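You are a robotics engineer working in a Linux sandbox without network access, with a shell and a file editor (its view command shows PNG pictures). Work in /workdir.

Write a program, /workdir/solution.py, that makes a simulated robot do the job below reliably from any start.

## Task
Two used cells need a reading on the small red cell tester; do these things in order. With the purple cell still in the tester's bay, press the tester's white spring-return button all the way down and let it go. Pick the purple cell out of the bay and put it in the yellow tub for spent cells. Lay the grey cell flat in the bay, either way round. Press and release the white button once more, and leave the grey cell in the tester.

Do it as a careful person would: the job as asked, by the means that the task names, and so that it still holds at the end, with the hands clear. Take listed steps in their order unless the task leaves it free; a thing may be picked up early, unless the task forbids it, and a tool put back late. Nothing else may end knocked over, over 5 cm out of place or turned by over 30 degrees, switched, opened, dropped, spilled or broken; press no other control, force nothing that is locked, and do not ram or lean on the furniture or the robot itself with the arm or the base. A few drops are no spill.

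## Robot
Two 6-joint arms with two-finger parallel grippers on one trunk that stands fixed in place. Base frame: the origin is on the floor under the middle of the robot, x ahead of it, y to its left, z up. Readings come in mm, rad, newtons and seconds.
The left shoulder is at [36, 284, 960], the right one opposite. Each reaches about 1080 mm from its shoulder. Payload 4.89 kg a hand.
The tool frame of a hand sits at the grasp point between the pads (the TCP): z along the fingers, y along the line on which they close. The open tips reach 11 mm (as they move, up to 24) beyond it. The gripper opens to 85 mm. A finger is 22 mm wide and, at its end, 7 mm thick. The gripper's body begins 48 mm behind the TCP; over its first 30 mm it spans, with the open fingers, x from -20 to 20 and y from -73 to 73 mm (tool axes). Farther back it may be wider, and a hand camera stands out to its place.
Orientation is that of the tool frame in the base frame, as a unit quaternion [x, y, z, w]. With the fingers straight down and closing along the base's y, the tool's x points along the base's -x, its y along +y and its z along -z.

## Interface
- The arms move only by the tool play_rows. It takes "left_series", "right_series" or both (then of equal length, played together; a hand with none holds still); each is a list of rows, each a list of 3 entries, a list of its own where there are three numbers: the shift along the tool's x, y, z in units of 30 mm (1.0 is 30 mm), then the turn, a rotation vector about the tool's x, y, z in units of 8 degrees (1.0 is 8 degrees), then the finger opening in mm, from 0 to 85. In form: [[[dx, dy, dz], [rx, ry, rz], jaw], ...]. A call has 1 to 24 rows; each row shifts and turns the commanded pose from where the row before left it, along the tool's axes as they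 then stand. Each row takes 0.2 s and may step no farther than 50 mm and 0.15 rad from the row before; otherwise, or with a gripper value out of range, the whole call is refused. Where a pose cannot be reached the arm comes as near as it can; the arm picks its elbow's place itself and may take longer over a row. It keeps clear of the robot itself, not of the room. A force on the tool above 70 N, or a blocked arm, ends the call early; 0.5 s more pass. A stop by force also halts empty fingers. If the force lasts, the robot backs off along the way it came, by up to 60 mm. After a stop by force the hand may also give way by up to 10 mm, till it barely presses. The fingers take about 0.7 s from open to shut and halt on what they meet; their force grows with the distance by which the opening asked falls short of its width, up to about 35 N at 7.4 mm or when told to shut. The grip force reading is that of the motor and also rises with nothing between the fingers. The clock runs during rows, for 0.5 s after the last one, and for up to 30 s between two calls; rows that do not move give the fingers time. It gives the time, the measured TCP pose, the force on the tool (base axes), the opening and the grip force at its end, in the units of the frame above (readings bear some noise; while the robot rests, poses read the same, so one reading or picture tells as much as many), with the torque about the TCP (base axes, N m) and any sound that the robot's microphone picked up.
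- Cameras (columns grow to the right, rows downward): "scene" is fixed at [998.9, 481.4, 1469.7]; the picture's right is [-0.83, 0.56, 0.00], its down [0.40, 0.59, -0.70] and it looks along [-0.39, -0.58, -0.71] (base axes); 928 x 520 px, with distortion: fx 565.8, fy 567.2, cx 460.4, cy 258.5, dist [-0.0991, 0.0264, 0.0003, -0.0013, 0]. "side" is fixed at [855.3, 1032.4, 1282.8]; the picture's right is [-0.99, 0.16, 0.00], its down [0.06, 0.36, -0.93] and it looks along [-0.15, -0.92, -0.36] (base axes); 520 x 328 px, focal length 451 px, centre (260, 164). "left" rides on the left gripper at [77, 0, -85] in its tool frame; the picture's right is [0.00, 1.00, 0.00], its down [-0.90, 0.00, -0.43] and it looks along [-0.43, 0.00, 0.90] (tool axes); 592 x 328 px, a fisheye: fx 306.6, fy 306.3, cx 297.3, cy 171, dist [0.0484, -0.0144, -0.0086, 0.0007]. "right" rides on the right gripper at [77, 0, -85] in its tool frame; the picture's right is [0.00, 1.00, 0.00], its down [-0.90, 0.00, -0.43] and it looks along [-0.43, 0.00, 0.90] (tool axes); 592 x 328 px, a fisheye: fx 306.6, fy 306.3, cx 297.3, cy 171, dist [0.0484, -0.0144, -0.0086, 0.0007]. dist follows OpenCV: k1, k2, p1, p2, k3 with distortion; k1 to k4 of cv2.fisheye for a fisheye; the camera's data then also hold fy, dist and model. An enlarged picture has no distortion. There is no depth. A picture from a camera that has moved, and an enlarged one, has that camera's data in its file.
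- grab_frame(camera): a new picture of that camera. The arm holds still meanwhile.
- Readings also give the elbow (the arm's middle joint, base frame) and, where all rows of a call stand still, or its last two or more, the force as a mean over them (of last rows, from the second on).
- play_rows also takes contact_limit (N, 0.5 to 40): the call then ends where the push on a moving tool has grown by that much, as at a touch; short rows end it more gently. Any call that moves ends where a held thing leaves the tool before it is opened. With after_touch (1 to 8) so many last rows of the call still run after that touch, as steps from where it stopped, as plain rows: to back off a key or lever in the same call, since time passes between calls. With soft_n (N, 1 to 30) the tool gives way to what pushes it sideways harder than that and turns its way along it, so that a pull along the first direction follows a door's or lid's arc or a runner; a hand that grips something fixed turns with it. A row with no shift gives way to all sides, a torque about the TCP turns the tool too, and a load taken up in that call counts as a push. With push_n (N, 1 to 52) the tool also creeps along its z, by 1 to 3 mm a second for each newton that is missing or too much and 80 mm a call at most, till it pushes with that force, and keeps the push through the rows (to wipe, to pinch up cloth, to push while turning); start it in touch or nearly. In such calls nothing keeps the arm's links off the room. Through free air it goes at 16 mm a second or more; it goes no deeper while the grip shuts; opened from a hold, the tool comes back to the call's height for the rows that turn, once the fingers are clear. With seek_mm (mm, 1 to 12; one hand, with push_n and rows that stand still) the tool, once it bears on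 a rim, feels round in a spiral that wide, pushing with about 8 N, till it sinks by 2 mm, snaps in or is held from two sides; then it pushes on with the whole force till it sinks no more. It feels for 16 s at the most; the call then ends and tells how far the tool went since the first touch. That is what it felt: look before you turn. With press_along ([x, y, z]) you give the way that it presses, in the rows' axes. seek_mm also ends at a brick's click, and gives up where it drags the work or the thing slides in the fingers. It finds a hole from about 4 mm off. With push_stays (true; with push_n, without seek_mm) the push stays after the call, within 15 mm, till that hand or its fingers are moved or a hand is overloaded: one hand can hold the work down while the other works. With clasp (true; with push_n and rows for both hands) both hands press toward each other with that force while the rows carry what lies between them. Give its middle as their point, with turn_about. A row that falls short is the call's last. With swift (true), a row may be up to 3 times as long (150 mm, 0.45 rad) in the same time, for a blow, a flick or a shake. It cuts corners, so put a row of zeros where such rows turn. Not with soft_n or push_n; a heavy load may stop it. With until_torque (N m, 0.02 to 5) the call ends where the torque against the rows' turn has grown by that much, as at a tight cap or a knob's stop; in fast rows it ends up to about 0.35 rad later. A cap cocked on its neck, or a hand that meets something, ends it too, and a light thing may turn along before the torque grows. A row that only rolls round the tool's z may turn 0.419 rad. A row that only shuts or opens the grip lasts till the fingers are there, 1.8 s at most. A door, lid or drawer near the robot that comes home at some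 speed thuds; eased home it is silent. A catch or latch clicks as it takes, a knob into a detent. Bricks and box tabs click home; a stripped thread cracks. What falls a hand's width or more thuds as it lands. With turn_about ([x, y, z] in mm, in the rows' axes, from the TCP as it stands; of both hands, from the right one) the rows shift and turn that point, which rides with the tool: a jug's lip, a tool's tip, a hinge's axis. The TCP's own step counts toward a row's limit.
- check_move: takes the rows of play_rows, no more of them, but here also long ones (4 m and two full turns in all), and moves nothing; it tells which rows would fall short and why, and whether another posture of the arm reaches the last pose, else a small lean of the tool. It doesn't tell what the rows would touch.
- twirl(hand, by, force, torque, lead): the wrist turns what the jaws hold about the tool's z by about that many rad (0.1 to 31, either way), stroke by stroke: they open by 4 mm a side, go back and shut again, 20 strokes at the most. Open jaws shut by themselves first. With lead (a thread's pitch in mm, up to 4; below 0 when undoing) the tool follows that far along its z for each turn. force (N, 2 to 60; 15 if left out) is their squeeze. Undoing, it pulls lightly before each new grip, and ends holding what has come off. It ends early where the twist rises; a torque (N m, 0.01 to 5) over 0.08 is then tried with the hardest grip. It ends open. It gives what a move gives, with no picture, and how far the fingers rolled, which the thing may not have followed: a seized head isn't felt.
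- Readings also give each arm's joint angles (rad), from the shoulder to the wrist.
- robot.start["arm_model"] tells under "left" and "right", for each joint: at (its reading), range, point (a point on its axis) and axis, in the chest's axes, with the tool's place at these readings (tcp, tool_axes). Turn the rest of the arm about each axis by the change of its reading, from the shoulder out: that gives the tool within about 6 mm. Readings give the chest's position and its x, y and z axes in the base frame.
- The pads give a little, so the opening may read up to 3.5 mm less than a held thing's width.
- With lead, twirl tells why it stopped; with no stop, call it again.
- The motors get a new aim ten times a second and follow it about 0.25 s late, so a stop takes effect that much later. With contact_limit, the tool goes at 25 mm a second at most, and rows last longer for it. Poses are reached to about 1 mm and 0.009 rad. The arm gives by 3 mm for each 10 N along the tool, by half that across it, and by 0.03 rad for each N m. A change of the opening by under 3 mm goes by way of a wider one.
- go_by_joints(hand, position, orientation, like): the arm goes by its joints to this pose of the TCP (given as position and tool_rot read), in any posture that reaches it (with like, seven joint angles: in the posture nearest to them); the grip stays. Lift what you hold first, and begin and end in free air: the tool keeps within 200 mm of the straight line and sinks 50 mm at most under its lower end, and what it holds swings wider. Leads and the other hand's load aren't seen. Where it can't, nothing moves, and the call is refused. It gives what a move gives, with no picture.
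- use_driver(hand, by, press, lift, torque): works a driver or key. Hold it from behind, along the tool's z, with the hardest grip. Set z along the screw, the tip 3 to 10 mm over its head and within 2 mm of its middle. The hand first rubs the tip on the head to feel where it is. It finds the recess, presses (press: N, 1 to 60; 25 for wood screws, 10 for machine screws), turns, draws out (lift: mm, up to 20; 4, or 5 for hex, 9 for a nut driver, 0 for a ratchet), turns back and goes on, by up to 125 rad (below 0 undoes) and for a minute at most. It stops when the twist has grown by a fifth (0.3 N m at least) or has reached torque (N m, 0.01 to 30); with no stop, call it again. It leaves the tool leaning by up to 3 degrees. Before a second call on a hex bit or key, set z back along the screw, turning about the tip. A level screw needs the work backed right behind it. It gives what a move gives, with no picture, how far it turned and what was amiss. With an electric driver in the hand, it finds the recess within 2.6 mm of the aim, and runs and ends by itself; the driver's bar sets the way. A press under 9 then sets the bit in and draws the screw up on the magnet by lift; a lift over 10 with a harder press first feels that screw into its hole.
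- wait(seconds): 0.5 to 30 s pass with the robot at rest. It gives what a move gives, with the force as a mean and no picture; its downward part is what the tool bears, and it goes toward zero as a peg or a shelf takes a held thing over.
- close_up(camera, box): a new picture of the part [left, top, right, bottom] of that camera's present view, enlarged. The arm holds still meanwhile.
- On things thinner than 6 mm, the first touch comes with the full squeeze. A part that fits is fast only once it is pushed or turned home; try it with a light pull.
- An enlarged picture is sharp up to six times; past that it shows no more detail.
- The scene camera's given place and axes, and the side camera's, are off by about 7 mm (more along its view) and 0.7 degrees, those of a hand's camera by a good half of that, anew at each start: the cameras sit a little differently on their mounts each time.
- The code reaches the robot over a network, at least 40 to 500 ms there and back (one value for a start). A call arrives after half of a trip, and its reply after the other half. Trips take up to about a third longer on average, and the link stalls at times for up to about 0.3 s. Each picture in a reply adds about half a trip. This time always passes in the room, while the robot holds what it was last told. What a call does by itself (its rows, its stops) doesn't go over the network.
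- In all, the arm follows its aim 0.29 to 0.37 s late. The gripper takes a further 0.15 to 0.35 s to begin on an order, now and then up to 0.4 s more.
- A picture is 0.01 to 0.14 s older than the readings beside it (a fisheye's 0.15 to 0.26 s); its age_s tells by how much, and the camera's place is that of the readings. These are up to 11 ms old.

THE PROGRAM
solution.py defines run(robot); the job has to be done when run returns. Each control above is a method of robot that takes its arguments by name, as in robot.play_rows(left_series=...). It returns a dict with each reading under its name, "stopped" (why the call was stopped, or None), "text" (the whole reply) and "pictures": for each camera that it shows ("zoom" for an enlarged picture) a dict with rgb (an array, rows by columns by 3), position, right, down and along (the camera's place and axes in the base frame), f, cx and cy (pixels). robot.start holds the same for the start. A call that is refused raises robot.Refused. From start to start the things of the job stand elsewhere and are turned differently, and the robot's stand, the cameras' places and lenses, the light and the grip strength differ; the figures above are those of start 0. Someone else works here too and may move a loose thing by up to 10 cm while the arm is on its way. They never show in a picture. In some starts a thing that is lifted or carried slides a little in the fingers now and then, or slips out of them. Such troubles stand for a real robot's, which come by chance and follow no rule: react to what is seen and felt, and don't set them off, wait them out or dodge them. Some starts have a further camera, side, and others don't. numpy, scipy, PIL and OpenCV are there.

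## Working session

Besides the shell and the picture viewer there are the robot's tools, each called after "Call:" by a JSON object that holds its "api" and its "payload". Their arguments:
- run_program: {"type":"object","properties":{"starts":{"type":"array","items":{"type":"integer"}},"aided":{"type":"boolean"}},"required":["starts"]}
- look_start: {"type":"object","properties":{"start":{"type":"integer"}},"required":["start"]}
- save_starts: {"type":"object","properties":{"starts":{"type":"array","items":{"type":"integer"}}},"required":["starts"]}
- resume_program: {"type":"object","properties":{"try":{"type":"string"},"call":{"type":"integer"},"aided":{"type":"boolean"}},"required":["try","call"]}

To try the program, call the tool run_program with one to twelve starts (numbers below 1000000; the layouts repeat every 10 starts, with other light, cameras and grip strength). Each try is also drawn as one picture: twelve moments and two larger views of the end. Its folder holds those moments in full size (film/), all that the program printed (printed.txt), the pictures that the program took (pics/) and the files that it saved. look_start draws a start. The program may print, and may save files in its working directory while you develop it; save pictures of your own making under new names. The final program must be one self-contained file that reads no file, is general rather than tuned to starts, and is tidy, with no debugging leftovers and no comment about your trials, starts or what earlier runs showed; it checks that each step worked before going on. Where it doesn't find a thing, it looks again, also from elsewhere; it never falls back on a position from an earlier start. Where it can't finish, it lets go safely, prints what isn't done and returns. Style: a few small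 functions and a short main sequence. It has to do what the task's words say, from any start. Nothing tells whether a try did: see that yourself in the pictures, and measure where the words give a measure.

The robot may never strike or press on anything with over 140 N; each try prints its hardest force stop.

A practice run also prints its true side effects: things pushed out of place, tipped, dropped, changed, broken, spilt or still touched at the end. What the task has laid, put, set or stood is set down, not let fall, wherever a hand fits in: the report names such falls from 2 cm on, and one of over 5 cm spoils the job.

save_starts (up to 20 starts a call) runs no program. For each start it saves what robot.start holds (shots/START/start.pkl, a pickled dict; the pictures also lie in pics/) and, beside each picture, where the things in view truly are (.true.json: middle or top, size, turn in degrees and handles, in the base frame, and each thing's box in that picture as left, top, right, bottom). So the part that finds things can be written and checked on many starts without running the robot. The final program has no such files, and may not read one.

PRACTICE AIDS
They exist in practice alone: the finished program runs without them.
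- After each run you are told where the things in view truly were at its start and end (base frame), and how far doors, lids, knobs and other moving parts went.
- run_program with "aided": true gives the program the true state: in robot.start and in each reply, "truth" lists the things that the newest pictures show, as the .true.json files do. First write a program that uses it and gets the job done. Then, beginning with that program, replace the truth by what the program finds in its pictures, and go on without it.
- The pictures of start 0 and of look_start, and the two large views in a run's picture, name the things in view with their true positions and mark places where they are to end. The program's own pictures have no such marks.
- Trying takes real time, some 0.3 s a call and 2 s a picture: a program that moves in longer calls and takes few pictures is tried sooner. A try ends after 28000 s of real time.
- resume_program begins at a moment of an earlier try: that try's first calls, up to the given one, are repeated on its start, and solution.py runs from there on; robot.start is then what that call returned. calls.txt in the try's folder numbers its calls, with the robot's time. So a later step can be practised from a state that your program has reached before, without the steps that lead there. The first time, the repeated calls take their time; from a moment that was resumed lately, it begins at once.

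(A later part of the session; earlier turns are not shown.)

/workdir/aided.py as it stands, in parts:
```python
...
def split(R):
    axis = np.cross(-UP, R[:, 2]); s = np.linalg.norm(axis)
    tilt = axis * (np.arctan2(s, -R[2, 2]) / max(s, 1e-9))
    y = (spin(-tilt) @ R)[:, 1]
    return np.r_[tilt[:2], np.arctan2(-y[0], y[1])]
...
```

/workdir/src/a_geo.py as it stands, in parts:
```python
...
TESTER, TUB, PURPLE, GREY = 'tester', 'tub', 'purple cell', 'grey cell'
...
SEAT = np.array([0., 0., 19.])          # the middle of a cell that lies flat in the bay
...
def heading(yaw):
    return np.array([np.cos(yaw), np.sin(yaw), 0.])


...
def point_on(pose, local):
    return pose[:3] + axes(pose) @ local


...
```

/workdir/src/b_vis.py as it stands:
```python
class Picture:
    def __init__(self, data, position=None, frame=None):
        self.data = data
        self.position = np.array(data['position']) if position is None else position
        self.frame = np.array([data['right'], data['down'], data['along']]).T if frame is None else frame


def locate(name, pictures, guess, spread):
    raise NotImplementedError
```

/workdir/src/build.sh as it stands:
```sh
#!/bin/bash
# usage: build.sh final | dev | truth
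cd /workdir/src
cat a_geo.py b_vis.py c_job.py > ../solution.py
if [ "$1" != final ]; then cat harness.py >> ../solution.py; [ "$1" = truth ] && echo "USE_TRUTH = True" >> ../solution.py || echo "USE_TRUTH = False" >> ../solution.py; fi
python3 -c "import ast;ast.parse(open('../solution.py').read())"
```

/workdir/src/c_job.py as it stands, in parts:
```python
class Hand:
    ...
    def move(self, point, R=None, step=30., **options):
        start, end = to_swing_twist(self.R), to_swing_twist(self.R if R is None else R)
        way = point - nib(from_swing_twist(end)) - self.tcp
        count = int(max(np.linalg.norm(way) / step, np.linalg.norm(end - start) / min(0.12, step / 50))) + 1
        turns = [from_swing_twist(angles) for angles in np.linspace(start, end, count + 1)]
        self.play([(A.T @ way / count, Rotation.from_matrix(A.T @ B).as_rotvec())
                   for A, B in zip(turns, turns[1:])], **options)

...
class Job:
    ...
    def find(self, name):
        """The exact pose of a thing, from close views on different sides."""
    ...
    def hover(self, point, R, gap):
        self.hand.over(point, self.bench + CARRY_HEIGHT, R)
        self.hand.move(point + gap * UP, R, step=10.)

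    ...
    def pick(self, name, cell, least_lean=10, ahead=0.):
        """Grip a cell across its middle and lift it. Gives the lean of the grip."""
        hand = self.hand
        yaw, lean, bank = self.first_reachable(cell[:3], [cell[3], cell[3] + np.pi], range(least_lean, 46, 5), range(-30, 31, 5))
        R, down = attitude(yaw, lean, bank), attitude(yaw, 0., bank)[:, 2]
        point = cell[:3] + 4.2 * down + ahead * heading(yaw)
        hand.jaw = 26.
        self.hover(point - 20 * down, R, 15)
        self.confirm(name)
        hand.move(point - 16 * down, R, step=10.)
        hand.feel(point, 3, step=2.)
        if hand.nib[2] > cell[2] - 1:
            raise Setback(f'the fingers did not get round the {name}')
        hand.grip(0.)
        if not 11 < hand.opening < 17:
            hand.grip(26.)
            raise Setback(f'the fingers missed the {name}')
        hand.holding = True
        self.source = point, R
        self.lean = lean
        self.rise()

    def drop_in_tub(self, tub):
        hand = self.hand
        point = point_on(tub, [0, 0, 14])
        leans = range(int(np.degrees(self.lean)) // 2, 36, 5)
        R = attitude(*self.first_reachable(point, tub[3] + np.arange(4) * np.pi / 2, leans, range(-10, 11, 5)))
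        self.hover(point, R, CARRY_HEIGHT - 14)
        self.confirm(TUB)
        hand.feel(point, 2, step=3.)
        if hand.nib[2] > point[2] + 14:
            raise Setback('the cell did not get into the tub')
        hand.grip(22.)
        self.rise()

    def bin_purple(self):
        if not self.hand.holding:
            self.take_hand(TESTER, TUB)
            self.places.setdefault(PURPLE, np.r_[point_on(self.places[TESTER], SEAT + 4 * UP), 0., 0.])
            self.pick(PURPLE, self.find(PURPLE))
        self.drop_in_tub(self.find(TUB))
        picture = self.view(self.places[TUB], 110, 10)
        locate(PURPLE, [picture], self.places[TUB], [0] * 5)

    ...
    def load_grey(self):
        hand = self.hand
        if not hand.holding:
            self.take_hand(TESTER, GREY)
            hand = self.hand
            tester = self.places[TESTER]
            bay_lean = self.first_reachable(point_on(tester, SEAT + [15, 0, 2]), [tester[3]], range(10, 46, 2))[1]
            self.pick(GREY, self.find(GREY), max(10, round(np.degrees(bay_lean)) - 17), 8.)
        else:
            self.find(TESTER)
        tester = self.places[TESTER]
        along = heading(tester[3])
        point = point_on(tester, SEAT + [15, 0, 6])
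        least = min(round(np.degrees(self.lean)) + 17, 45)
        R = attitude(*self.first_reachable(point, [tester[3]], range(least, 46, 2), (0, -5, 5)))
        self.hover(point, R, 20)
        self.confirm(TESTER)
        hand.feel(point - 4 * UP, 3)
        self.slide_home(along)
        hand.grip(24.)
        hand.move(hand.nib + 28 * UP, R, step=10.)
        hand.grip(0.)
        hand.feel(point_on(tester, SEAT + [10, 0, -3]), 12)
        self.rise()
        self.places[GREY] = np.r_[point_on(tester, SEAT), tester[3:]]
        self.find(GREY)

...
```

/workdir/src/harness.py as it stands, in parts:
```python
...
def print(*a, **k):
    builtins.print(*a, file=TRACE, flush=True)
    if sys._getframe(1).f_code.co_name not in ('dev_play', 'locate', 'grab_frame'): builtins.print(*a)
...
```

Call:
{"api": "run_program", "payload": {"starts": [40,41,42,43,44,45,46,47,48,49], "aided": true}}

```text
start 40: the program ran to its end; ended at 232 s after 94 calls; force stops 0; side effects: none; picture: runs/013_start40/film.png
truly, at the start (base frame, mm): cell tester test button middle [863.0, -67.0, 773.0], slid to -0.0 (shut 0.0, open 2.0); used purple alkaline cell middle [912.0, -50.0, 776.0], turned -90.0 degrees; spent cell tub top [784.0, 186.0, 752.0], turned 108.0 degrees; used grey alkaline cell middle [832.0, -333.0, 757.0], turned 126.0 degrees; cell tester bay top [912.0, -50.0, 762.0], turned -90.0 degrees; spent cell tub middle [784.0, 186.0, 775.0], turned 108.0 degrees; spent alkaline cell middle [793.0, 189.0, 759.0], turned 108.0 degrees; spent alkaline cell middle [808.0, 194.0, 759.0], turned 108.0 degrees
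truly, at the end (base frame, mm): cell tester test button middle [860.0, -67.0, 773.0], slid to -0.0 (shut 0.0, open 2.0); used purple alkaline cell middle [776.0, 183.0, 768.0], turned -162.0 degrees; spent cell tub top [784.0, 186.0, 752.0], turned 108.0 degrees; used grey alkaline cell middle [910.0, -50.0, 769.0], turned -180.0 degrees; cell tester bay top [909.0, -50.0, 762.0], turned -90.0 degrees; spent cell tub middle [784.0, 186.0, 775.0], turned 108.0 degrees; spent alkaline cell middle [793.0, 189.0, 759.0], turned 108.0 degrees; spent alkaline cell middle [808.0, 194.0, 759.0], turned 108.0 degrees
truly, parts that move: cell tester test button slides from 0 (shut) to 2 (open) mm: -0 at the start, -0 to 2.3 on the way, -0 at the end; fan rig switch slides from 0 (shut) to 8 (open) mm: 0 at the start, 0 to 0 on the way, 0 at the end; fan rig shaft turns from 0 (shut) to 360 (open) degrees: 0 at the start, 0 to 0 on the way, 0 at the end; speed knob turns from 0 (shut) to 270 (open) degrees: 0 at the start, 0 to 0 on the way, 0 at the end; contact leaf slides from 0 (shut) to 3 (open) mm: -0 at the start, -0 to 2 on the way, 0.9 at the end; parts scale tare button slides from 0 (shut) to 2 (open) mm: -0 at the start, -0 to -0 on the way, -0 at the end

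start 41: the program ran to its end; ended at 273 s after 120 calls; force stops 0; side effects: none; picture: runs/013_start41/film.png
truly, at the start (base frame, mm): cell tester test button middle [863.0, -67.0, 773.0], slid to -0.0 (shut 0.0, open 2.0); used purple alkaline cell middle [912.0, -50.0, 776.0], turned -90.0 degrees; spent cell tub top [922.0, 250.0, 752.0], turned -95.0 degrees; used grey alkaline cell middle [926.0, -378.0, 757.0], turned -30.0 degrees; cell tester bay top [912.0, -50.0, 762.0], turned -90.0 degrees
truly, at the end (base frame, mm): cell tester test button middle [859.0, -68.0, 773.0], slid to -0.0 (shut 0.0, open 2.0); used purple alkaline cell middle [931.0, 247.0, 767.0], turned -3.0 degrees; spent cell tub top [922.0, 250.0, 752.0], turned -95.0 degrees; used grey alkaline cell middle [909.0, -50.0, 769.0], turned 0.0 degrees; cell tester bay top [908.0, -50.0, 762.0], turned -90.0 degrees
truly, parts that move: cell tester test button slides from 0 (shut) to 2 (open) mm: -0 at the start, -0 to 2.3 on the way, -0 at the end; fan rig switch slides from 0 (shut) to 8 (open) mm: 0 at the start, 0 to 0 on the way, 0 at the end; fan rig shaft turns from 0 (shut) to 360 (open) degrees: 0 at the start, 0 to 0 on the way, 0 at the end; speed knob turns from 0 (shut) to 270 (open) degrees: 0 at the start, 0 to 0 on the way, 0 at the end; contact leaf slides from 0 (shut) to 3 (open) mm: -0 at the start, -0 to 2 on the way, 0.9 at the end; dimmer knob turns from 0 (shut) to 270 (open) degrees: 0 at the start, 0 to 0 on the way, 0 at the end; remote right key slides from 0 (shut) to 0 (open) mm: -0 at the start, -0 to -0 on the way, -0 at the end; remote up key slides from 0 (shut) to 0 (open) mm: -0 at the start, -0 to -0 on the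 way, -0 at the end
load_grey: the grey cell is no longer where it was
load_grey: the cell slipped out of the fingers

start 42: the program ran to its end; ended at 254 s after 114 calls; force stops 0; side effects: none; picture: runs/013_start42/film.png
truly, at the start (base frame, mm): cell tester test button middle [863.0, -67.0, 773.0], slid to -0.0 (shut 0.0, open 2.0); used purple alkaline cell middle [912.0, -50.0, 776.0], turned -90.0 degrees; spent cell tub top [779.0, -67.0, 752.0], turned -167.0 degrees; used grey alkaline cell middle [917.0, -236.0, 757.0], turned 111.0 degrees; cell tester bay top [912.0, -50.0, 762.0], turned -90.0 degrees
truly, at the end (base frame, mm): cell tester test button middle [862.0, -67.0, 773.0], slid to -0.0 (shut 0.0, open 2.0); used purple alkaline cell middle [781.0, -78.0, 759.0], turned -166.0 degrees; spent cell tub top [779.0, -67.0, 752.0], turned -167.0 degrees; used grey alkaline cell middle [911.0, -51.0, 769.0], turned -180.0 degrees; cell tester bay top [911.0, -50.0, 762.0], turned -90.0 degrees
truly, parts that move: cell tester test button slides from 0 (shut) to 2 (open) mm: -0 at the start, -0 to 2.3 on the way, -0 at the end; fan rig switch slides from 0 (shut) to 8 (open) mm: 0 at the start, 0 to 0 on the way, 0 at the end; contact leaf slides from 0 (shut) to 3 (open) mm: -0 at the start, -0 to 2 on the way, 0.9 at the end; speed knob turns from 0 (shut) to 270 (open) degrees: 0 at the start, 0 to 0 on the way, 0 at the end; fan rig shaft turns from 0 (shut) to 360 (open) degrees: 0 at the start, 0 to 0 on the way, 0 at the end; parts scale tare button slides from 0 (shut) to 2 (open) mm: -0 at the start, -0 to -0 on the way, -0 at the end
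bin_purple: the cell slipped out of the fingers
bin_purple: the cell slipped out of the fingers

start 43: the program ran to its end; ended at 208 s after 92 calls; force stops 0; side effects: none; picture: runs/013_start43/film.png
truly, at the start (base frame, mm): cell tester test button middle [913.0, -17.0, 773.0], slid to -0.0 (shut 0.0, open 2.0); used purple alkaline cell middle [962.0, 0.0, 776.0], turned -90.0 degrees; spent cell tub top [805.0, 203.0, 752.0], turned -103.0 degrees; used grey alkaline cell middle [829.0, -83.0, 757.0], turned -21.0 degrees; cell tester bay top [962.0, 0.0, 762.0], turned -90.0 degrees; spent alkaline cell middle [781.0, 208.0, 759.0], turned -103.0 degrees; spent cell tub middle [805.0, 203.0, 775.0], turned -103.0 degrees; spent alkaline cell middle [796.0, 205.0, 759.0], turned -103.0 degrees
truly, at the end (base frame, mm): cell tester test button middle [911.0, -17.0, 773.0], slid to -0.0 (shut 0.0, open 2.0); used purple alkaline cell middle [814.0, 202.0, 767.0], turned -14.0 degrees; spent cell tub top [805.0, 203.0, 752.0], turned -103.0 degrees; used grey alkaline cell middle [960.0, 0.0, 769.0], turned 0.0 degrees; cell tester bay top [960.0, 0.0, 762.0], turned -90.0 degrees; spent alkaline cell middle [781.0, 208.0, 759.0], turned -103.0 degrees; spent cell tub middle [805.0, 203.0, 775.0], turned -103.0 degrees; spent alkaline cell middle [796.0, 205.0, 759.0], turned -103.0 degrees
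truly, parts that move: cell tester test button slides from 0 (shut) to 2 (open) mm: -0 at the start, -0 to 2.2 on the way, -0 at the end; fan rig switch slides from 0 (shut) to 8 (open) mm: 0 at the start, 0 to 0 on the way, 0 at the end; fan rig shaft turns from 0 (shut) to 360 (open) degrees: 0 at the start, 0 to 0 on the way, 0 at the end; speed knob turns from 0 (shut) to 270 (open) degrees: 0 at the start, 0 to 0 on the way, 0 at the end; contact leaf slides from 0 (shut) to 3 (open) mm: -0 at the start, -0 to 1.9 on the way, 0.9 at the end; top pedestal drawer slides from 0 (shut) to 455 (open) mm: 0 at the start, 0 to 0 on the way, 0 at the end

start 44: the program ran to its end; ended at 267 s after 115 calls; force stops 0; side effects: none; picture: runs/013_start44/film.png
truly, at the start (base frame, mm): cell tester test button middle [913.0, -17.0, 773.0], slid to -0.0 (shut 0.0, open 2.0); used purple alkaline cell middle [962.0, 0.0, 776.0], turned -90.0 degrees; spent cell tub top [904.0, 363.0, 752.0], turned 129.0 degrees; used grey alkaline cell middle [1009.0, -180.0, 757.0], turned 28.0 degrees; cell tester bay top [962.0, 0.0, 762.0], turned -90.0 degrees; spent cell tub middle [904.0, 363.0, 775.0], turned 129.0 degrees; spent alkaline cell middle [911.0, 368.0, 759.0], turned 129.0 degrees; spent alkaline cell middle [924.0, 379.0, 759.0], turned 129.0 degrees
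truly, at the end (base frame, mm): cell tester test button middle [912.0, -17.0, 773.0], slid to -0.0 (shut 0.0, open 2.0); used purple alkaline cell middle [897.0, 357.0, 767.0], turned 39.0 degrees; spent cell tub top [904.0, 363.0, 752.0], turned 129.0 degrees; used grey alkaline cell middle [961.0, -1.0, 769.0], turned 0.0 degrees; cell tester bay top [961.0, 0.0, 762.0], turned -90.0 degrees; spent cell tub middle [904.0, 363.0, 775.0], turned 129.0 degrees; spent alkaline cell middle [911.0, 368.0, 759.0], turned 129.0 degrees; spent alkaline cell middle [924.0, 379.0, 759.0], turned 129.0 degrees
truly, parts that move: cell tester test button slides from 0 (shut) to 2 (open) mm: -0 at the start, -0 to 2.3 on the way, -0 at the end; fan rig switch slides from 0 (shut) to 8 (open) mm: 0 at the start, 0 to 0 on the way, 0 at the end; speed knob turns from 0 (shut) to 270 (open) degrees: 0 at the start, 0 to 0 on the way, 0 at the end; remote three key slides from 0 (shut) to 0 (open) mm: -0 at the start, -0 to -0 on the way, -0 at the end; remote up key slides from 0 (shut) to 0 (open) mm: -0 at the start, -0 to -0 on the way, -0 at the end; remote six key slides from 0 (shut) to 0 (open) mm: -0 at the start, -0 to -0 on the way, -0 at the end; dimmer knob turns from 0 (shut) to 270 (open) degrees: 0 at the start, 0 to 0 on the way, 0 at the end; test button slides from 0 (shut) to 2 (open) mm: -0 at the start, -0 to -0 on the way, -0 at the end
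bin_purple: the cell slipped out of the fingers

start 45: the program ran to its end; ended at 247 s after 115 calls; force stops 0; side effects: none; picture: runs/013_start45/film.png
truly, at the start (base frame, mm): cell tester test button middle [913.0, -17.0, 773.0], slid to -0.0 (shut 0.0, open 2.0); used purple alkaline cell middle [962.0, 0.0, 776.0], turned -90.0 degrees; spent cell tub top [797.0, 115.0, 752.0], turned -113.0 degrees; used grey alkaline cell middle [996.0, -306.0, 757.0], turned -29.0 degrees; cell tester bay top [962.0, 0.0, 762.0], turned -90.0 degrees; spent alkaline cell middle [774.0, 125.0, 759.0], turned -113.0 degrees; spent cell tub middle [797.0, 115.0, 775.0], turned -113.0 degrees; spent alkaline cell middle [789.0, 118.0, 759.0], turned -113.0 degrees
truly, at the end (base frame, mm): cell tester test button middle [910.0, -17.0, 773.0], slid to -0.0 (shut 0.0, open 2.0); used purple alkaline cell middle [806.0, 112.0, 767.0], turned 157.0 degrees; spent cell tub top [797.0, 115.0, 752.0], turned -113.0 degrees; used grey alkaline cell middle [959.0, 0.0, 769.0], turned 0.0 degrees; cell tester bay top [959.0, 0.0, 762.0], turned -90.0 degrees; spent alkaline cell middle [774.0, 125.0, 759.0], turned -113.0 degrees; spent cell tub middle [797.0, 115.0, 775.0], turned -113.0 degrees; spent alkaline cell middle [789.0, 118.0, 759.0], turned -113.0 degrees
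truly, parts that move: cell tester test button slides from 0 (shut) to 2 (open) mm: -0 at the start, -0 to 2.3 on the way, -0 at the end; fan rig switch slides from 0 (shut) to 8 (open) mm: 0 at the start, 0 to 0 on the way, 0 at the end; fan rig shaft turns from 0 (shut) to 360 (open) degrees: 0 at the start, 0 to 0 on the way, 0 at the end; speed knob turns from 0 (shut) to 270 (open) degrees: 0 at the start, 0 to 0 on the way, 0 at the end; contact leaf slides from 0 (shut) to 3 (open) mm: -0 at the start, -0 to 1.9 on the way, 0.9 at the end; parts scale tare button slides from 0 (shut) to 2 (open) mm: -0 at the start, -0 to -0 on the way, -0 at the end; dimmer knob turns from 0 (shut) to 270 (open) degrees: 0 at the start, 0 to 0 on the way, 0 at the end; servo arm turns from -90 (shut) to 90 (open) degrees: -0 at the start, -0 to -0 on the way, -0 at the end
bin_purple: the cell slipped out of the fingers
load_grey: the cell slipped out of the fingers

start 46: the program ran to its end; ended at 214 s after 92 calls; force stops 0; side effects: none; picture: runs/013_start46/film.png
truly, at the start (base frame, mm): cell tester test button middle [863.0, 33.0, 773.0], slid to -0.0 (shut 0.0, open 2.0); used purple alkaline cell middle [912.0, 50.0, 776.0], turned -90.0 degrees; spent cell tub top [818.0, 426.0, 752.0], turned 34.0 degrees; used grey alkaline cell middle [769.0, -37.0, 757.0], turned 21.0 degrees; cell tester bay top [912.0, 50.0, 762.0], turned -90.0 degrees; spent cell tub middle [818.0, 426.0, 775.0], turned 34.0 degrees; spent alkaline cell middle [823.0, 418.0, 759.0], turned 34.0 degrees; spent alkaline cell middle [832.0, 405.0, 759.0], turned 34.0 degrees
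truly, at the end (base frame, mm): cell tester test button middle [860.0, 33.0, 773.0], slid to -0.0 (shut 0.0, open 2.0); used purple alkaline cell middle [802.0, 449.0, 759.0], turned 34.0 degrees; spent cell tub top [818.0, 426.0, 752.0], turned 34.0 degrees; used grey alkaline cell middle [910.0, 49.0, 769.0], turned 0.0 degrees; cell tester bay top [909.0, 50.0, 762.0], turned -90.0 degrees; spent cell tub middle [818.0, 426.0, 775.0], turned 34.0 degrees; spent alkaline cell middle [824.0, 416.0, 759.0], turned 32.0 degrees; spent alkaline cell middle [832.0, 404.0, 759.0], turned 32.0 degrees
truly, parts that move: cell tester test button slides from 0 (shut) to 2 (open) mm: -0 at the start, -0 to 2.3 on the way, -0 at the end; fan rig switch slides from 0 (shut) to 8 (open) mm: 0 at the start, 0 to 0 on the way, 0 at the end; fan rig shaft turns from 0 (shut) to 360 (open) degrees: 0 at the start, 0 to 0 on the way, 0 at the end; speed knob turns from 0 (shut) to 270 (open) degrees: 0 at the start, 0 to 0 on the way, 0 at the end; dimmer knob turns from 0 (shut) to 270 (open) degrees: 0 at the start, 0 to 0 on the way, 0 at the end; test button slides from 0 (shut) to 2 (open) mm: -0 at the start, -0 to -0 on the way, -0 at the end; trainer switch slides from 0 (shut) to 8 (open) mm: 0 at the start, 0 to 0 on the way, 0 at the end; contact leaf slides from 0 (shut) to 3 (open) mm: -0 at the start, -0 to 2 on the way, 0.9 at the end

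start 47: the program ran to its end; ended at 209 s after 91 calls; force stops 0; side effects: none; picture: runs/013_start47/film.png
truly, at the start (base frame, mm): cell tester test button middle [913.0, 33.0, 773.0], slid to -0.0 (shut 0.0, open 2.0); used purple alkaline cell middle [962.0, 50.0, 776.0], turned -90.0 degrees; spent cell tub top [918.0, 274.0, 752.0], turned -161.0 degrees; used grey alkaline cell middle [835.0, -155.0, 757.0], turned -74.0 degrees; cell tester bay top [962.0, 50.0, 762.0], turned -90.0 degrees; spent alkaline cell middle [910.0, 298.0, 759.0], turned -161.0 degrees; spent cell tub middle [918.0, 274.0, 775.0], turned -161.0 degrees; spent alkaline cell middle [915.0, 282.0, 759.0], turned -161.0 degrees
truly, at the end (base frame, mm): cell tester test button middle [911.0, 33.0, 773.0], slid to -0.0 (shut 0.0, open 2.0); used purple alkaline cell middle [921.0, 262.0, 759.0], turned 20.0 degrees; spent cell tub top [918.0, 274.0, 752.0], turned -161.0 degrees; used grey alkaline cell middle [961.0, 50.0, 769.0], turned 0.0 degrees; cell tester bay top [960.0, 50.0, 762.0], turned -90.0 degrees; spent alkaline cell middle [909.0, 300.0, 759.0], turned -160.0 degrees; spent cell tub middle [918.0, 274.0, 775.0], turned -161.0 degrees; spent alkaline cell middle [913.0, 287.0, 759.0], turned -161.0 degrees
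truly, parts that move: cell tester test button slides from 0 (shut) to 2 (open) mm: -0 at the start, -0 to 2.4 on the way, -0 at the end; contact leaf slides from 0 (shut) to 3 (open) mm: -0 at the start, -0 to 1.9 on the way, 0.9 at the end; fan rig switch slides from 0 (shut) to 8 (open) mm: 0 at the start, 0 to 0 on the way, 0 at the end; speed knob turns from 0 (shut) to 270 (open) degrees: 0 at the start, 0 to 0 on the way, 0 at the end; fan rig shaft turns from 0 (shut) to 360 (open) degrees: 0 at the start, 0 to 0 on the way, 0 at the end; parts scale tare button slides from 0 (shut) to 2 (open) mm: -0 at the start, -0 to -0 on the way, -0 at the end; top pedestal drawer slides from 0 (shut) to 455 (open) mm: 0 at the start, 0 to 0 on the way, 0 at the end

start 48: the program ran to its end; ended at 241 s after 111 calls; force stops 0; side effects: none; picture: runs/013_start48/film.png
truly, at the start (base frame, mm): cell tester test button middle [913.0, -17.0, 773.0], slid to -0.0 (shut 0.0, open 2.0); used purple alkaline cell middle [962.0, 0.0, 776.0], turned -90.0 degrees; spent cell tub top [993.0, 367.0, 753.0], turned -61.0 degrees; used grey alkaline cell middle [832.0, -253.0, 757.0], turned 138.0 degrees; cell tester bay top [962.0, 0.0, 762.0], turned -90.0 degrees
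truly, at the end (base frame, mm): cell tester test button middle [912.0, -17.0, 773.0], slid to -0.0 (shut 0.0, open 2.0); used purple alkaline cell middle [999.0, 372.0, 769.0], turned 28.0 degrees; spent cell tub top [993.0, 367.0, 753.0], turned -61.0 degrees; used grey alkaline cell middle [961.0, 0.0, 769.0], turned 180.0 degrees; cell tester bay top [961.0, 0.0, 762.0], turned -90.0 degrees
truly, parts that move: cell tester test button slides from 0 (shut) to 2 (open) mm: -0 at the start, -0 to 2.3 on the way, -0 at the end; fan rig switch slides from 0 (shut) to 8 (open) mm: 0 at the start, 0 to 0 on the way, 0 at the end; fan rig shaft turns from 0 (shut) to 360 (open) degrees: 0 at the start, 0 to 0 on the way, 0 at the end; speed knob turns from 0 (shut) to 270 (open) degrees: 0 at the start, 0 to 0 on the way, 0 at the end; remote three key slides from 0 (shut) to 0 (open) mm: -0 at the start, -0 to -0 on the way, -0 at the end; remote up key slides from 0 (shut) to 0 (open) mm: -0 at the start, -0 to -0 on the way, -0 at the end; dimmer knob turns from 0 (shut) to 270 (open) degrees: 0 at the start, 0 to 0 on the way, 0 at the end; test button slides from 0 (shut) to 2 (open) mm: -0 at the start, -0 to -0 on the way, -0 at the end
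bin_purple: the cell slipped out of the fingers

start 49: the program ran to its end; ended at 245 s after 100 calls; force stops 0; side effects: none; picture: runs/013_start49/film.png
truly, at the start (base frame, mm): cell tester test button middle [863.0, -17.0, 773.0], slid to -0.0 (shut 0.0, open 2.0); used purple alkaline cell middle [912.0, 0.0, 776.0], turned -90.0 degrees; spent cell tub top [903.0, 230.0, 752.0], turned -3.0 degrees; used grey alkaline cell middle [982.0, -323.0, 757.0], turned -19.0 degrees; cell tester bay top [912.0, 0.0, 762.0], turned -90.0 degrees
truly, at the end (base frame, mm): cell tester test button middle [862.0, -17.0, 773.0], slid to -0.0 (shut 0.0, open 2.0); used purple alkaline cell middle [905.0, 257.0, 759.0], turned -3.0 degrees; spent cell tub top [903.0, 230.0, 752.0], turned -3.0 degrees; used grey alkaline cell middle [911.0, 0.0, 769.0], turned 0.0 degrees; cell tester bay top [911.0, 0.0, 762.0], turned -90.0 degrees
truly, parts that move: cell tester test button slides from 0 (shut) to 2 (open) mm: -0 at the start, -0 to 2.4 on the way, -0 at the end; fan rig switch slides from 0 (shut) to 8 (open) mm: 0 at the start, 0 to 0 on the way, 0 at the end; fan rig shaft turns from 0 (shut) to 360 (open) degrees: 0 at the start, 0 to 0 on the way, 0 at the end; speed knob turns from 0 (shut) to 270 (open) degrees: 0 at the start, 0 to 0 on the way, 0 at the end; contact leaf slides from 0 (shut) to 3 (open) mm: -0 at the start, -0 to 2 on the way, 0.9 at the end; remote right key slides from 0 (shut) to 0 (open) mm: -0 at the start, -0 to -0 on the way, -0 at the end; remote up key slides from 0 (shut) to 0 (open) mm: -0 at the start, -0 to -0 on the way, -0 at the end; remote three key slides from 0 (shut) to 0 (open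) mm: -0 at the start, -0 to -0 on the way, -0 at the end
```

```bash
cd /workdir; for s in 41 42 44 45 48; do echo "== $s"; grep -v "^    locate" runs/013_start$s/trace.txt | grep -B4 -A4 "slipped\|no longer" | cut -c1-210; done
```

```text
== 41
 137.5 r find<load_grey                     [ 900.4 -379.   840.4] F [-0.  -0.1  0. ] w 85.3  
 140.2 r over<hover<pick<load_grey          [ 933.8 -380.5  819.1] F [ 0.1 -0.2  0. ] w 25.8  
 142.4 r hover<pick<load_grey               [ 934.  -382.1  788.5] F [-0.1  0.  -0.1] w 25.8  
      truth: grey cell [936.0 -321.0 757.0 -34 180] pic 24
load_grey: the grey cell is no longer where it was
 144.9 r over<rise                          [ 934.1 -381.1  819.6] F [ 0.  -0.   0.1] w 25.8  
 150.5 r find<load_grey                     [ 906.4 -379.3  838.1] F [-0.1  0.1  0.1] w 85.1  
 155.6 r find<load_grey                     [ 908.5 -321.   841.4] F [-0.1  0.5 -0. ] w 85.1  
 158.5 r over<hover<pick<load_grey          [ 943.7 -325.9  819.4] F [ 0.1 -0.  -0.3] w 26.1  
--
 165.9 r feel<pick<load_grey                [ 943.7 -325.8  753. ] F [-0.3  0.1  0.2] w 26.1  
 167.9 r grip<pick<load_grey                [ 943.7 -325.8  753.1] F [-0.1  0.   0.2] w 13.9  
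 170.7 r over<rise<pick<load_grey           [ 942.2 -326.3  818.7] F [-0.1 -0.   0. ] w 13.9  
 173.3 r over<hover<load_grey               [ 931.3 -106.   822.4] F [0.  1.2 0.1] w 0.0 stopped in row 10 (right hand): the held thing left the tool; the commanded pose is now the measured one 
load_grey: the cell slipped out of the fingers
 178.3 r find<load_grey                     [ 914.2 -323.3  838.1] F [ 0.2 -0.3  0.2] w 85.2  
      truth: grey cell [959.0 -215.0 757.0 -23 89] pic 28
 183.2 r find<load_grey                     [ 933.2 -217.6  840.8] F [-0.1 -0.1 -0. ] w 85.2  
 185.7 r over<hover<pick<load_grey          [ 967.5 -217.2  819.4] F [ 0.2 -0.2  0. ] w 26.7  
== 42
  68.0 r pick<bin_purple                    [912.  -49.4 788.3] F [ 0.1  0.  -0.3] w 26.4  
  71.2 r feel<pick<bin_purple               [911.1 -49.7 772.7] F [ 0.1  0.1 -0.1] w 26.4  
  73.5 r grip<pick<bin_purple               [911.  -49.7 772.8] F [ 0.1 -0.1  0.2] w 14.0  
  76.0 r over<rise<pick<bin_purple          [911.9 -50.3 819. ] F [-0.2 -0.1  0.2] w 0.0 stopped in row 8 (right hand): the held thing left the tool; the commanded pose is now the measured one 
bin_purple: the cell slipped out of the fingers
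  78.2 r find<bin_purple                    [899.2 -70.2 840.9] F [ 0.1 -0.   0.4] w 85.2  
  83.2 r find<bin_purple                    [886.6 -51.9 838.6] F [ 0.  -0.2  0. ] w 85.2  
  87.7 r over<hover<pick<bin_purple         [912.1 -51.5 820.1] F [ 0.2  0.1 -0.1] w 26.2  
  89.5 r hover<pick<bin_purple              [911.6 -49.6 806.6] F [0.2 0.2 0. ] w 26.2  
  91.6 r pick<bin_purple                    [912.7 -49.1 787.5] F [ 0.1 -0.1  0.1] w 26.2  
  94.6 r feel<pick<bin_purple               [911.7 -49.8 771.7] F [0.3 0.2 0. ] w 26.2  
  96.6 r grip<pick<bin_purple               [911.7 -49.8 771.8] F [-0.2 -0.   0.1] w 13.9  
  98.8 r over<rise<pick<bin_purple          [911.9 -50.5 819.7] F [-0.6 -0.2  0.3] w 0.0 stopped in row 8 (right hand): the held thing left the tool; the commanded pose is now the measured one 
bin_purple: the cell slipped out of the fingers
 101.1 r find<bin_purple                    [899.3 -68.9 839.5] F [ 0.2 -0.3  0.4] w 85.2  
      truth: purple cell [912.0 -52.0 776.0 -91 3] pic 16
 106.1 r find<bin_purple                    [886.7 -54.2 839.9] F [-0.3 -0.2  0.2] w 85.2  
 110.5 r over<hover<pick<bin_purple         [912.2 -52.7 820. ] F [0.1 0.2 0.1] w 26.3  
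== 44
  68.2 l feel<pick<bin_purple               [963.6   1.3 772.2] F [0.7 0.3 0.3] w 26.5  
  70.3 l grip<pick<bin_purple               [963.6   1.3 772.1] F [0.3 0.1 0.1] w 14.3  
  72.7 l over<rise<pick<bin_purple          [963.4  -0.3 820.7] F [-0.1 -0.1 -0.2] w 14.3  
  75.3 l find<bin_purple                    [922.5 220.3 830.5] F [0.4 0.4 0.1] w 0.0 stopped in row 10 (left hand): the held thing left the tool; the commanded pose is now the measured one 
bin_purple: the cell slipped out of the fingers
      truth: purple cell [942.0 130.0 757.0 -95 41] pic 13
  80.3 l overviews<sightings<take_hand<bin_purple [803.9 249.5 985.5] F [-0.4 -0.1  0.1] w 85.1  
  85.5 l find<bin_purple                    [949.2  23.2 837.3] F [ 0.2 -0.3  0. ] w 85.1  
  90.6 l find<bin_purple                    [916.4 131.3 839.9] F [0.  0.1 0.1] w 85.1  
== 45
  64.6 r pick<bin_purple                    [959.1  -0.6 787.1] F [-0.1 -0.   0.2] w 26.4  
  67.6 r feel<pick<bin_purple               [963.6   0.9 772.3] F [0.5 0.3 0.2] w 26.4  
  69.5 r grip<pick<bin_purple               [963.6   0.9 772.2] F [ 0.  -0.1  0.1] w 14.6  
  72.3 r over<rise<pick<bin_purple          [963.4   0.7 820.1] F [-0.1 -0.1  0.4] w 0.0 stopped in row 8 (right hand): the held thing left the tool; the commanded pose is now the measured one 
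bin_purple: the cell slipped out of the fingers
  74.5 r find<bin_purple                    [946.5 -23.  837.8] F [-0.1 -0.5 -0. ] w 85.0  
      truth: purple cell [975.0 -1.0 776.0 -90 54] pic 13
  79.3 r find<bin_purple                    [937.   -9.5 832.6] F [-0.1  0.3  0.1] w 85.0  
  83.6 r over<hover<pick<bin_purple         [969.7  -0.8 821. ] F [0.1 0.3 0.1] w 26.2  
--
 140.9 r pick<load_grey                     [1002.9 -309.8  768.3] F [ 0.2 -0.1 -0. ] w 25.7  
 143.9 r feel<pick<load_grey                [1003.8 -309.4  752.1] F [-0.   0.2 -0. ] w 25.7  
 145.8 r grip<pick<load_grey                [1004.  -309.4  752.4] F [ 0.  -0.2  0.2] w 14.1  
 148.5 r over<rise<pick<load_grey           [1004.6 -309.6  819.7] F [-0.1  0.3  0.2] w 0.0 stopped in row 10 (right hand): the held thing left the tool; the commanded pose is now the measured one 
load_grey: the cell slipped out of the fingers
 154.1 r find<load_grey                     [ 976.7 -306.1  839.5] F [-0.2 -0.1  0.2] w 85.3  
      truth: grey cell [1025.0 -315.0 757.0 -22 1] pic 25
 158.7 r find<load_grey                     [ 992.5 -316.5  836.5] F [-0.1  0.1  0. ] w 85.3  
 161.0 r over<hover<pick<load_grey          [1026.5 -318.5  820.1] F [ 0.2 -0.1 -0.3] w 25.4  
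== 48
  61.1 l pick<bin_purple                    [959.9   1.  786.9] F [-0.   0.1  0.2] w 25.6  
  64.1 l feel<pick<bin_purple               [963.1  -1.2 772.3] F [0.1 0.2 0.6] w 25.6  
  65.8 l grip<pick<bin_purple               [963.2  -1.2 772.2] F [-0.1  0.   0. ] w 14.4  
  68.0 l over<rise<pick<bin_purple          [962.7   0.2 818. ] F [-0.4  0.   0. ] w 0.2 stopped in row 8 (left hand): the held thing left the tool; the commanded pose is now the measured one 
bin_purple: the cell slipped out of the fingers
  70.1 l find<bin_purple                    [947.6  23.4 837.7] F [-0.1  0.2 -0.3] w 85.4  
      truth: purple cell [961.0 3.0 776.0 -93 0] pic 13
  74.8 l find<bin_purple                    [921.8  12.  835. ] F [ 0.   0.2 -0.2] w 85.4  
  79.3 l over<hover<pick<bin_purple         [957.6   3.6 819.8] F [-0.3 -0.2  0.1] w 26.1  
```

```bash
cd /workdir; cat > dev.py <<'EOF'
import pickle,glob,numpy as np,cv2,sys
np.set_printoptions(suppress=True,linewidth=200)
exec(open('/workdir/src/a_geo.py').read())
def load(pat):
    for f in sorted(glob.glob(f'/workdir/runs/{pat}/log.pkl')):
        yield f.split('/')[-2], pickle.load(open(f,'rb'))
EOF
python3 - <<'EOF'
from dev import *
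for name,L in load('013*'):
    for d in L['pics']:
        for side,h in d['hands'].items():
            if h['holding'] and d['camera']==side:
                n=PURPLE if 'purple' in d['tag'] else GREY
                t=d['truth'].get(n)
                if t is None: print(name,d['n'],n,'unseen');continue
                c=h['R'].T@(t[:3]-h['tcp'])
                print(name[-2:],d['n'],n[:4],d['tag'][:12],'tool xyz',c.round(1),'tilt',np.degrees(t[4]).round(),'tool x pitch',np.degrees(np.arcsin(-h['R'][2,0])).round(),'w',h['opening'])
EOF
```

```text
40 13 purp find<bin_pur tool xyz [11.5 -0.7 20. ] tilt 17.0 tool x pitch 5.0 w 13.8
40 14 purp find<bin_pur tool xyz [11.4  0.3 19.9] tilt 10.0 tool x pitch 7.0 w 13.8
40 15 purp confirm<drop tool xyz [11.1  0.3 19.6] tilt 3.0 tool x pitch 12.0 w 13.8
40 22 grey confirm<load tool xyz [17.4 -0.4 18.7] tilt 17.0 tool x pitch 27.0 w 13.9
41 13 purp find<bin_pur tool xyz [10.4  0.1 20.1] tilt 28.0 tool x pitch -2.0 w 14.2
41 14 purp find<bin_pur tool xyz [10.5  0.  19.9] tilt 21.0 tool x pitch 5.0 w 14.2
41 15 purp confirm<drop tool xyz [10.2  0.4 20.2] tilt 14.0 tool x pitch 12.0 w 14.2
41 31 grey confirm<load tool xyz [18.6 -0.1 18.1] tilt 91.0 tool x pitch 27.0 w 14.0
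42 19 purp find<bin_pur tool xyz [10.4  0.6 20.2] tilt 18.0 tool x pitch 2.0 w 13.9
42 20 purp find<bin_pur tool xyz [ 9.6  0.  19.9] tilt 11.0 tool x pitch 4.0 w 13.9
42 21 purp confirm<drop tool xyz [10.5  0.  20.2] tilt 8.0 tool x pitch 7.0 w 13.9
42 28 grey confirm<load tool xyz [18.5  0.2 18.6] tilt 19.0 tool x pitch 27.0 w 14.2
43 13 purp find<bin_pur tool xyz [ 9.3  0.2 22.6] tilt 20.0 tool x pitch -1.0 w 13.9
43 14 purp find<bin_pur tool xyz [ 9.6  0.1 22.2] tilt 24.0 tool x pitch 5.0 w 13.9
43 15 purp confirm<drop tool xyz [ 8.8 -0.  22.8] tilt 20.0 tool x pitch 10.0 w 13.9
43 22 grey confirm<load tool xyz [18.   0.3 18.3] tilt 17.0 tool x pitch 30.0 w 13.8
44 18 purp find<bin_pur tool xyz [10.8 -0.2 19.1] tilt 34.0 tool x pitch -4.0 w 13.8
44 19 purp find<bin_pur tool xyz [11.5  0.2 18.6] tilt 47.0 tool x pitch 5.0 w 13.8
44 20 purp confirm<drop tool xyz [11.1 -0.3 19. ] tilt 47.0 tool x pitch 5.0 w 13.8
44 30 grey confirm<load tool xyz [16.3  0.  17.5] tilt 21.0 tool x pitch 40.0 w 14.1
45 16 purp find<bin_pur tool xyz [10.   0.4 21. ] tilt 60.0 tool x pitch 4.0 w 14.5
45 17 purp find<bin_pur tool xyz [10.2 -0.3 20.7] tilt 77.0 tool x pitch 4.0 w 14.5
45 18 purp confirm<drop tool xyz [10.2  0.6 21.1] tilt 75.0 tool x pitch 7.0 w 14.5
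45 28 grey confirm<load tool xyz [16.9  0.2 18.1] tilt 17.0 tool x pitch 35.0 w 14.1
46 13 purp find<bin_pur tool xyz [ 9.3 -0.  20.1] tilt 26.0 tool x pitch -5.0 w 13.8
46 14 purp find<bin_pur tool xyz [10.1  0.2 20.1] tilt 10.0 tool x pitch 5.0 w 13.8
46 15 purp confirm<drop tool xyz [ 9.9  0.5 19.5] tilt 8.0 tool x pitch 7.0 w 13.8
46 22 grey confirm<load tool xyz [17.9 -0.5 18. ] tilt 18.0 tool x pitch 27.0 w 14.1
47 13 purp find<bin_pur tool xyz [ 8.5  0.3 20.8] tilt 23.0 tool x pitch -3.0 w 14.5
47 14 purp find<bin_pur tool xyz [ 8.5  0.3 20.9] tilt 18.0 tool x pitch 5.0 w 14.5
47 15 purp confirm<drop tool xyz [ 8.7 -0.  20.2] tilt 13.0 tool x pitch 10.0 w 14.5
47 22 grey confirm<load tool xyz [18.1  0.1 16.8] tilt 18.0 tool x pitch 37.0 w 14.1
48 16 purp find<bin_pur tool xyz [10.6 -0.1 22.1] tilt 24.0 tool x pitch -4.0 w 14.4
48 17 purp find<bin_pur tool xyz [10.5 -0.2 21.7] tilt 23.0 tool x pitch 5.0 w 14.4
48 18 purp confirm<drop tool xyz [11.4  0.  21.6] tilt 19.0 tool x pitch 10.0 w 14.4
48 28 grey confirm<load tool xyz [17.8  0.1 17.8] tilt 17.0 tool x pitch 30.0 w 14.0
49 13 purp find<bin_pur tool xyz [ 9.  -0.3 22.1] tilt 30.0 tool x pitch -2.0 w 13.9
49 14 purp find<bin_pur tool xyz [ 9.5  0.  21.9] tilt 20.0 tool x pitch 5.0 w 13.9
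49 15 purp confirm<drop tool xyz [ 9.4 -0.2 21.9] tilt 13.0 tool x pitch 12.0 w 13.9
49 25 grey confirm<load tool xyz [18.9 -0.2 17.1] tilt 17.0 tool x pitch 27.0 w 14.0
```

```bash
cd /workdir/src; python3 - <<'EOF'
s=open('c_job.py').read()
s=s.replace("point = cell[:3] + 4.2 * down + ahead * heading(yaw)","point = cell[:3] + (6 if name == GREY else 8) * down + ahead * heading(yaw)")
s=s.replace("hand.jaw = 26.\n        self.hover(point - 20 * down, R, 15)","hand.jaw = 24.\n        self.hover(point - 22 * down, R, 15)")
s=s.replace("hand.move(point - 16 * down, R, step=10.)","hand.move(point - 18 * down, R, step=10.)")
s=s.replace("self.pick(PURPLE, self.find(PURPLE))","self.pick(PURPLE, self.find(PURPLE), 25, -3.)")
s=s.replace("- 17), 8.)","- 17), 10.)")
s=s.replace("point = point_on(tester, SEAT + [15, 0, 6])","point = point_on(tester, SEAT + [16, 0, 5])")
s=s.replace("leans = range(int(np.degrees(self.lean)) // 2, 36, 5)","leans = range(round(np.degrees(self.lean)) - 10, 41, 5)")
open('c_job.py','w').write(s)
EOF
./build.sh truth
```

```text
(no output)
```

Call:
{"api": "run_program", "payload": {"starts": [41,42,44,45,48], "aided": true}}

```text
start 41: the program ran to its end; ended at 270 s after 118 calls; force stops 0; side effects: none; picture: runs/014_start41/film.png
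truly, at the start (base frame, mm): cell tester test button middle [863.0, -67.0, 773.0], slid to -0.0 (shut 0.0, open 2.0); used purple alkaline cell middle [912.0, -50.0, 776.0], turned -90.0 degrees; spent cell tub top [922.0, 250.0, 752.0], turned -95.0 degrees; used grey alkaline cell middle [926.0, -378.0, 757.0], turned -30.0 degrees; cell tester bay top [912.0, -50.0, 762.0], turned -90.0 degrees
truly, at the end (base frame, mm): cell tester test button middle [862.0, -67.0, 773.0], slid to -0.0 (shut 0.0, open 2.0); used purple alkaline cell middle [929.0, 249.0, 768.0], turned -5.0 degrees; spent cell tub top [922.0, 250.0, 752.0], turned -95.0 degrees; used grey alkaline cell middle [911.0, -49.0, 769.0], turned 0.0 degrees; cell tester bay top [911.0, -50.0, 762.0], turned -90.0 degrees
truly, parts that move: cell tester test button slides from 0 (shut) to 2 (open) mm: -0 at the start, -0 to 2.3 on the way, -0 at the end; fan rig switch slides from 0 (shut) to 8 (open) mm: 0 at the start, 0 to 0 on the way, 0 at the end; fan rig shaft turns from 0 (shut) to 360 (open) degrees: 0 at the start, 0 to 0 on the way, 0 at the end; speed knob turns from 0 (shut) to 270 (open) degrees: 0 at the start, 0 to 0 on the way, 0 at the end; contact leaf slides from 0 (shut) to 3 (open) mm: -0 at the start, -0 to 1.8 on the way, 0.9 at the end; dimmer knob turns from 0 (shut) to 270 (open) degrees: 0 at the start, 0 to 0 on the way, 0 at the end; remote right key slides from 0 (shut) to 0 (open) mm: -0 at the start, -0 to -0 on the way, -0 at the end; remote up key slides from 0 (shut) to 0 (open) mm: -0 at the start, -0 to -0 on the way, -0 at the end
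load_grey: the grey cell is no longer where it was
load_grey: the cell slipped out of the fingers

start 42: the program ran to its end; ended at 263 s after 116 calls; force stops 0; side effects: none; picture: runs/014_start42/film.png
truly, at the start (base frame, mm): cell tester test button middle [863.0, -67.0, 773.0], slid to -0.0 (shut 0.0, open 2.0); used purple alkaline cell middle [912.0, -50.0, 776.0], turned -90.0 degrees; spent cell tub top [779.0, -67.0, 752.0], turned -167.0 degrees; used grey alkaline cell middle [917.0, -236.0, 757.0], turned 111.0 degrees; cell tester bay top [912.0, -50.0, 762.0], turned -90.0 degrees
truly, at the end (base frame, mm): cell tester test button middle [861.0, -67.0, 773.0], slid to -0.0 (shut 0.0, open 2.0); used purple alkaline cell middle [786.0, -90.0, 759.0], turned -168.0 degrees; spent cell tub top [779.0, -67.0, 752.0], turned -167.0 degrees; used grey alkaline cell middle [910.0, -50.0, 769.0], turned 180.0 degrees; cell tester bay top [910.0, -50.0, 762.0], turned -90.0 degrees
truly, parts that move: cell tester test button slides from 0 (shut) to 2 (open) mm: -0 at the start, -0 to 2.3 on the way, -0 at the end; fan rig switch slides from 0 (shut) to 8 (open) mm: 0 at the start, 0 to 0 on the way, 0 at the end; contact leaf slides from 0 (shut) to 3 (open) mm: -0 at the start, -0 to 1.9 on the way, 0.9 at the end; speed knob turns from 0 (shut) to 270 (open) degrees: 0 at the start, 0 to 0 on the way, 0 at the end; fan rig shaft turns from 0 (shut) to 360 (open) degrees: 0 at the start, 0 to 0 on the way, 0 at the end; parts scale tare button slides from 0 (shut) to 2 (open) mm: -0 at the start, -0 to -0 on the way, -0 at the end
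load_grey: the cell slipped out of the fingers
load_grey: the cell slipped out of the fingers

start 44: the program ran to its end; ended at 229 s after 98 calls; force stops 0; side effects: none; picture: runs/014_start44/film.png
truly, at the start (base frame, mm): cell tester test button middle [913.0, -17.0, 773.0], slid to -0.0 (shut 0.0, open 2.0); used purple alkaline cell middle [962.0, 0.0, 776.0], turned -90.0 degrees; spent cell tub top [904.0, 363.0, 752.0], turned 129.0 degrees; used grey alkaline cell middle [1009.0, -180.0, 757.0], turned 28.0 degrees; cell tester bay top [962.0, 0.0, 762.0], turned -90.0 degrees; spent cell tub middle [904.0, 363.0, 775.0], turned 129.0 degrees; spent alkaline cell middle [911.0, 368.0, 759.0], turned 129.0 degrees; spent alkaline cell middle [924.0, 379.0, 759.0], turned 129.0 degrees
truly, at the end (base frame, mm): cell tester test button middle [912.0, -17.0, 773.0], slid to -0.0 (shut 0.0, open 2.0); used purple alkaline cell middle [897.0, 356.0, 767.0], turned 36.0 degrees; spent cell tub top [904.0, 363.0, 752.0], turned 129.0 degrees; used grey alkaline cell middle [961.0, -1.0, 769.0], turned 0.0 degrees; cell tester bay top [961.0, 0.0, 762.0], turned -90.0 degrees; spent cell tub middle [904.0, 363.0, 775.0], turned 129.0 degrees; spent alkaline cell middle [911.0, 368.0, 759.0], turned 129.0 degrees; spent alkaline cell middle [923.0, 378.0, 759.0], turned 129.0 degrees
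truly, parts that move: cell tester test button slides from 0 (shut) to 2 (open) mm: -0 at the start, -0 to 2.3 on the way, -0 at the end; fan rig switch slides from 0 (shut) to 8 (open) mm: 0 at the start, 0 to 0 on the way, 0 at the end; speed knob turns from 0 (shut) to 270 (open) degrees: 0 at the start, 0 to 0 on the way, 0 at the end; remote three key slides from 0 (shut) to 0 (open) mm: -0 at the start, -0 to -0 on the way, -0 at the end; remote up key slides from 0 (shut) to 0 (open) mm: -0 at the start, -0 to -0 on the way, -0 at the end; remote six key slides from 0 (shut) to 0 (open) mm: -0 at the start, -0 to -0 on the way, -0 at the end; dimmer knob turns from 0 (shut) to 270 (open) degrees: 0 at the start, 0 to 0 on the way, 0 at the end; test button slides from 0 (shut) to 2 (open) mm: -0 at the start, -0 to -0 on the way, -0 at the end

start 45: the program ran to its end; ended at 203 s after 92 calls; force stops 0; side effects: none; picture: runs/014_start45/film.png
truly, at the start (base frame, mm): cell tester test button middle [913.0, -17.0, 773.0], slid to -0.0 (shut 0.0, open 2.0); used purple alkaline cell middle [962.0, 0.0, 776.0], turned -90.0 degrees; spent cell tub top [797.0, 115.0, 752.0], turned -113.0 degrees; used grey alkaline cell middle [996.0, -306.0, 757.0], turned -29.0 degrees; cell tester bay top [962.0, 0.0, 762.0], turned -90.0 degrees; spent alkaline cell middle [774.0, 125.0, 759.0], turned -113.0 degrees; spent cell tub middle [797.0, 115.0, 775.0], turned -113.0 degrees; spent alkaline cell middle [789.0, 118.0, 759.0], turned -113.0 degrees
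truly, at the end (base frame, mm): cell tester test button middle [912.0, -17.0, 773.0], slid to -0.0 (shut 0.0, open 2.0); used purple alkaline cell middle [802.0, 112.0, 768.0], turned 157.0 degrees; spent cell tub top [797.0, 115.0, 752.0], turned -113.0 degrees; used grey alkaline cell middle [961.0, 0.0, 769.0], turned 0.0 degrees; cell tester bay top [961.0, 0.0, 762.0], turned -90.0 degrees; spent alkaline cell middle [774.0, 125.0, 759.0], turned -113.0 degrees; spent cell tub middle [797.0, 115.0, 775.0], turned -113.0 degrees; spent alkaline cell middle [789.0, 118.0, 759.0], turned -113.0 degrees
truly, parts that move: cell tester test button slides from 0 (shut) to 2 (open) mm: -0 at the start, -0 to 2.3 on the way, -0 at the end; fan rig switch slides from 0 (shut) to 8 (open) mm: 0 at the start, 0 to 0 on the way, 0 at the end; fan rig shaft turns from 0 (shut) to 360 (open) degrees: 0 at the start, 0 to 0 on the way, 0 at the end; speed knob turns from 0 (shut) to 270 (open) degrees: 0 at the start, 0 to 0 on the way, 0 at the end; contact leaf slides from 0 (shut) to 3 (open) mm: -0 at the start, -0 to 2.1 on the way, 0.9 at the end; top pedestal drawer slides from 0 (shut) to 455 (open) mm: 0 at the start, 0 to 0 on the way, 0 at the end; parts scale tare button slides from 0 (shut) to 2 (open) mm: -0 at the start, -0 to -0 on the way, -0 at the end; dimmer knob turns from 0 (shut) to 270 (open) degrees: 0 at the start, 0 to 0 on the way, 0 at the end

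start 48: the program ran to its end; ended at 239 s after 109 calls; force stops 0; side effects: none; picture: runs/014_start48/film.png
truly, at the start (base frame, mm): cell tester test button middle [913.0, -17.0, 773.0], slid to -0.0 (shut 0.0, open 2.0); used purple alkaline cell middle [962.0, 0.0, 776.0], turned -90.0 degrees; spent cell tub top [993.0, 367.0, 753.0], turned -61.0 degrees; used grey alkaline cell middle [832.0, -253.0, 757.0], turned 138.0 degrees; cell tester bay top [962.0, 0.0, 762.0], turned -90.0 degrees
truly, at the end (base frame, mm): cell tester test button middle [912.0, -17.0, 773.0], slid to -0.0 (shut 0.0, open 2.0); used purple alkaline cell middle [997.0, 370.0, 769.0], turned 27.0 degrees; spent cell tub top [993.0, 367.0, 753.0], turned -61.0 degrees; used grey alkaline cell middle [962.0, -1.0, 769.0], turned 180.0 degrees; cell tester bay top [961.0, 0.0, 762.0], turned -90.0 degrees
truly, parts that move: cell tester test button slides from 0 (shut) to 2 (open) mm: -0 at the start, -0 to 2.3 on the way, -0 at the end; fan rig switch slides from 0 (shut) to 8 (open) mm: 0 at the start, 0 to 0 on the way, 0 at the end; fan rig shaft turns from 0 (shut) to 360 (open) degrees: 0 at the start, 0 to 0 on the way, 0 at the end; speed knob turns from 0 (shut) to 270 (open) degrees: 0 at the start, 0 to 0 on the way, 0 at the end; remote three key slides from 0 (shut) to 0 (open) mm: -0 at the start, -0 to -0 on the way, -0 at the end; remote up key slides from 0 (shut) to 0 (open) mm: -0 at the start, -0 to -0 on the way, -0 at the end; dimmer knob turns from 0 (shut) to 270 (open) degrees: 0 at the start, 0 to 0 on the way, 0 at the end; test button slides from 0 (shut) to 2 (open) mm: -0 at the start, -0 to -0 on the way, -0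 at the end
bin_purple: the cell slipped out of the fingers
```

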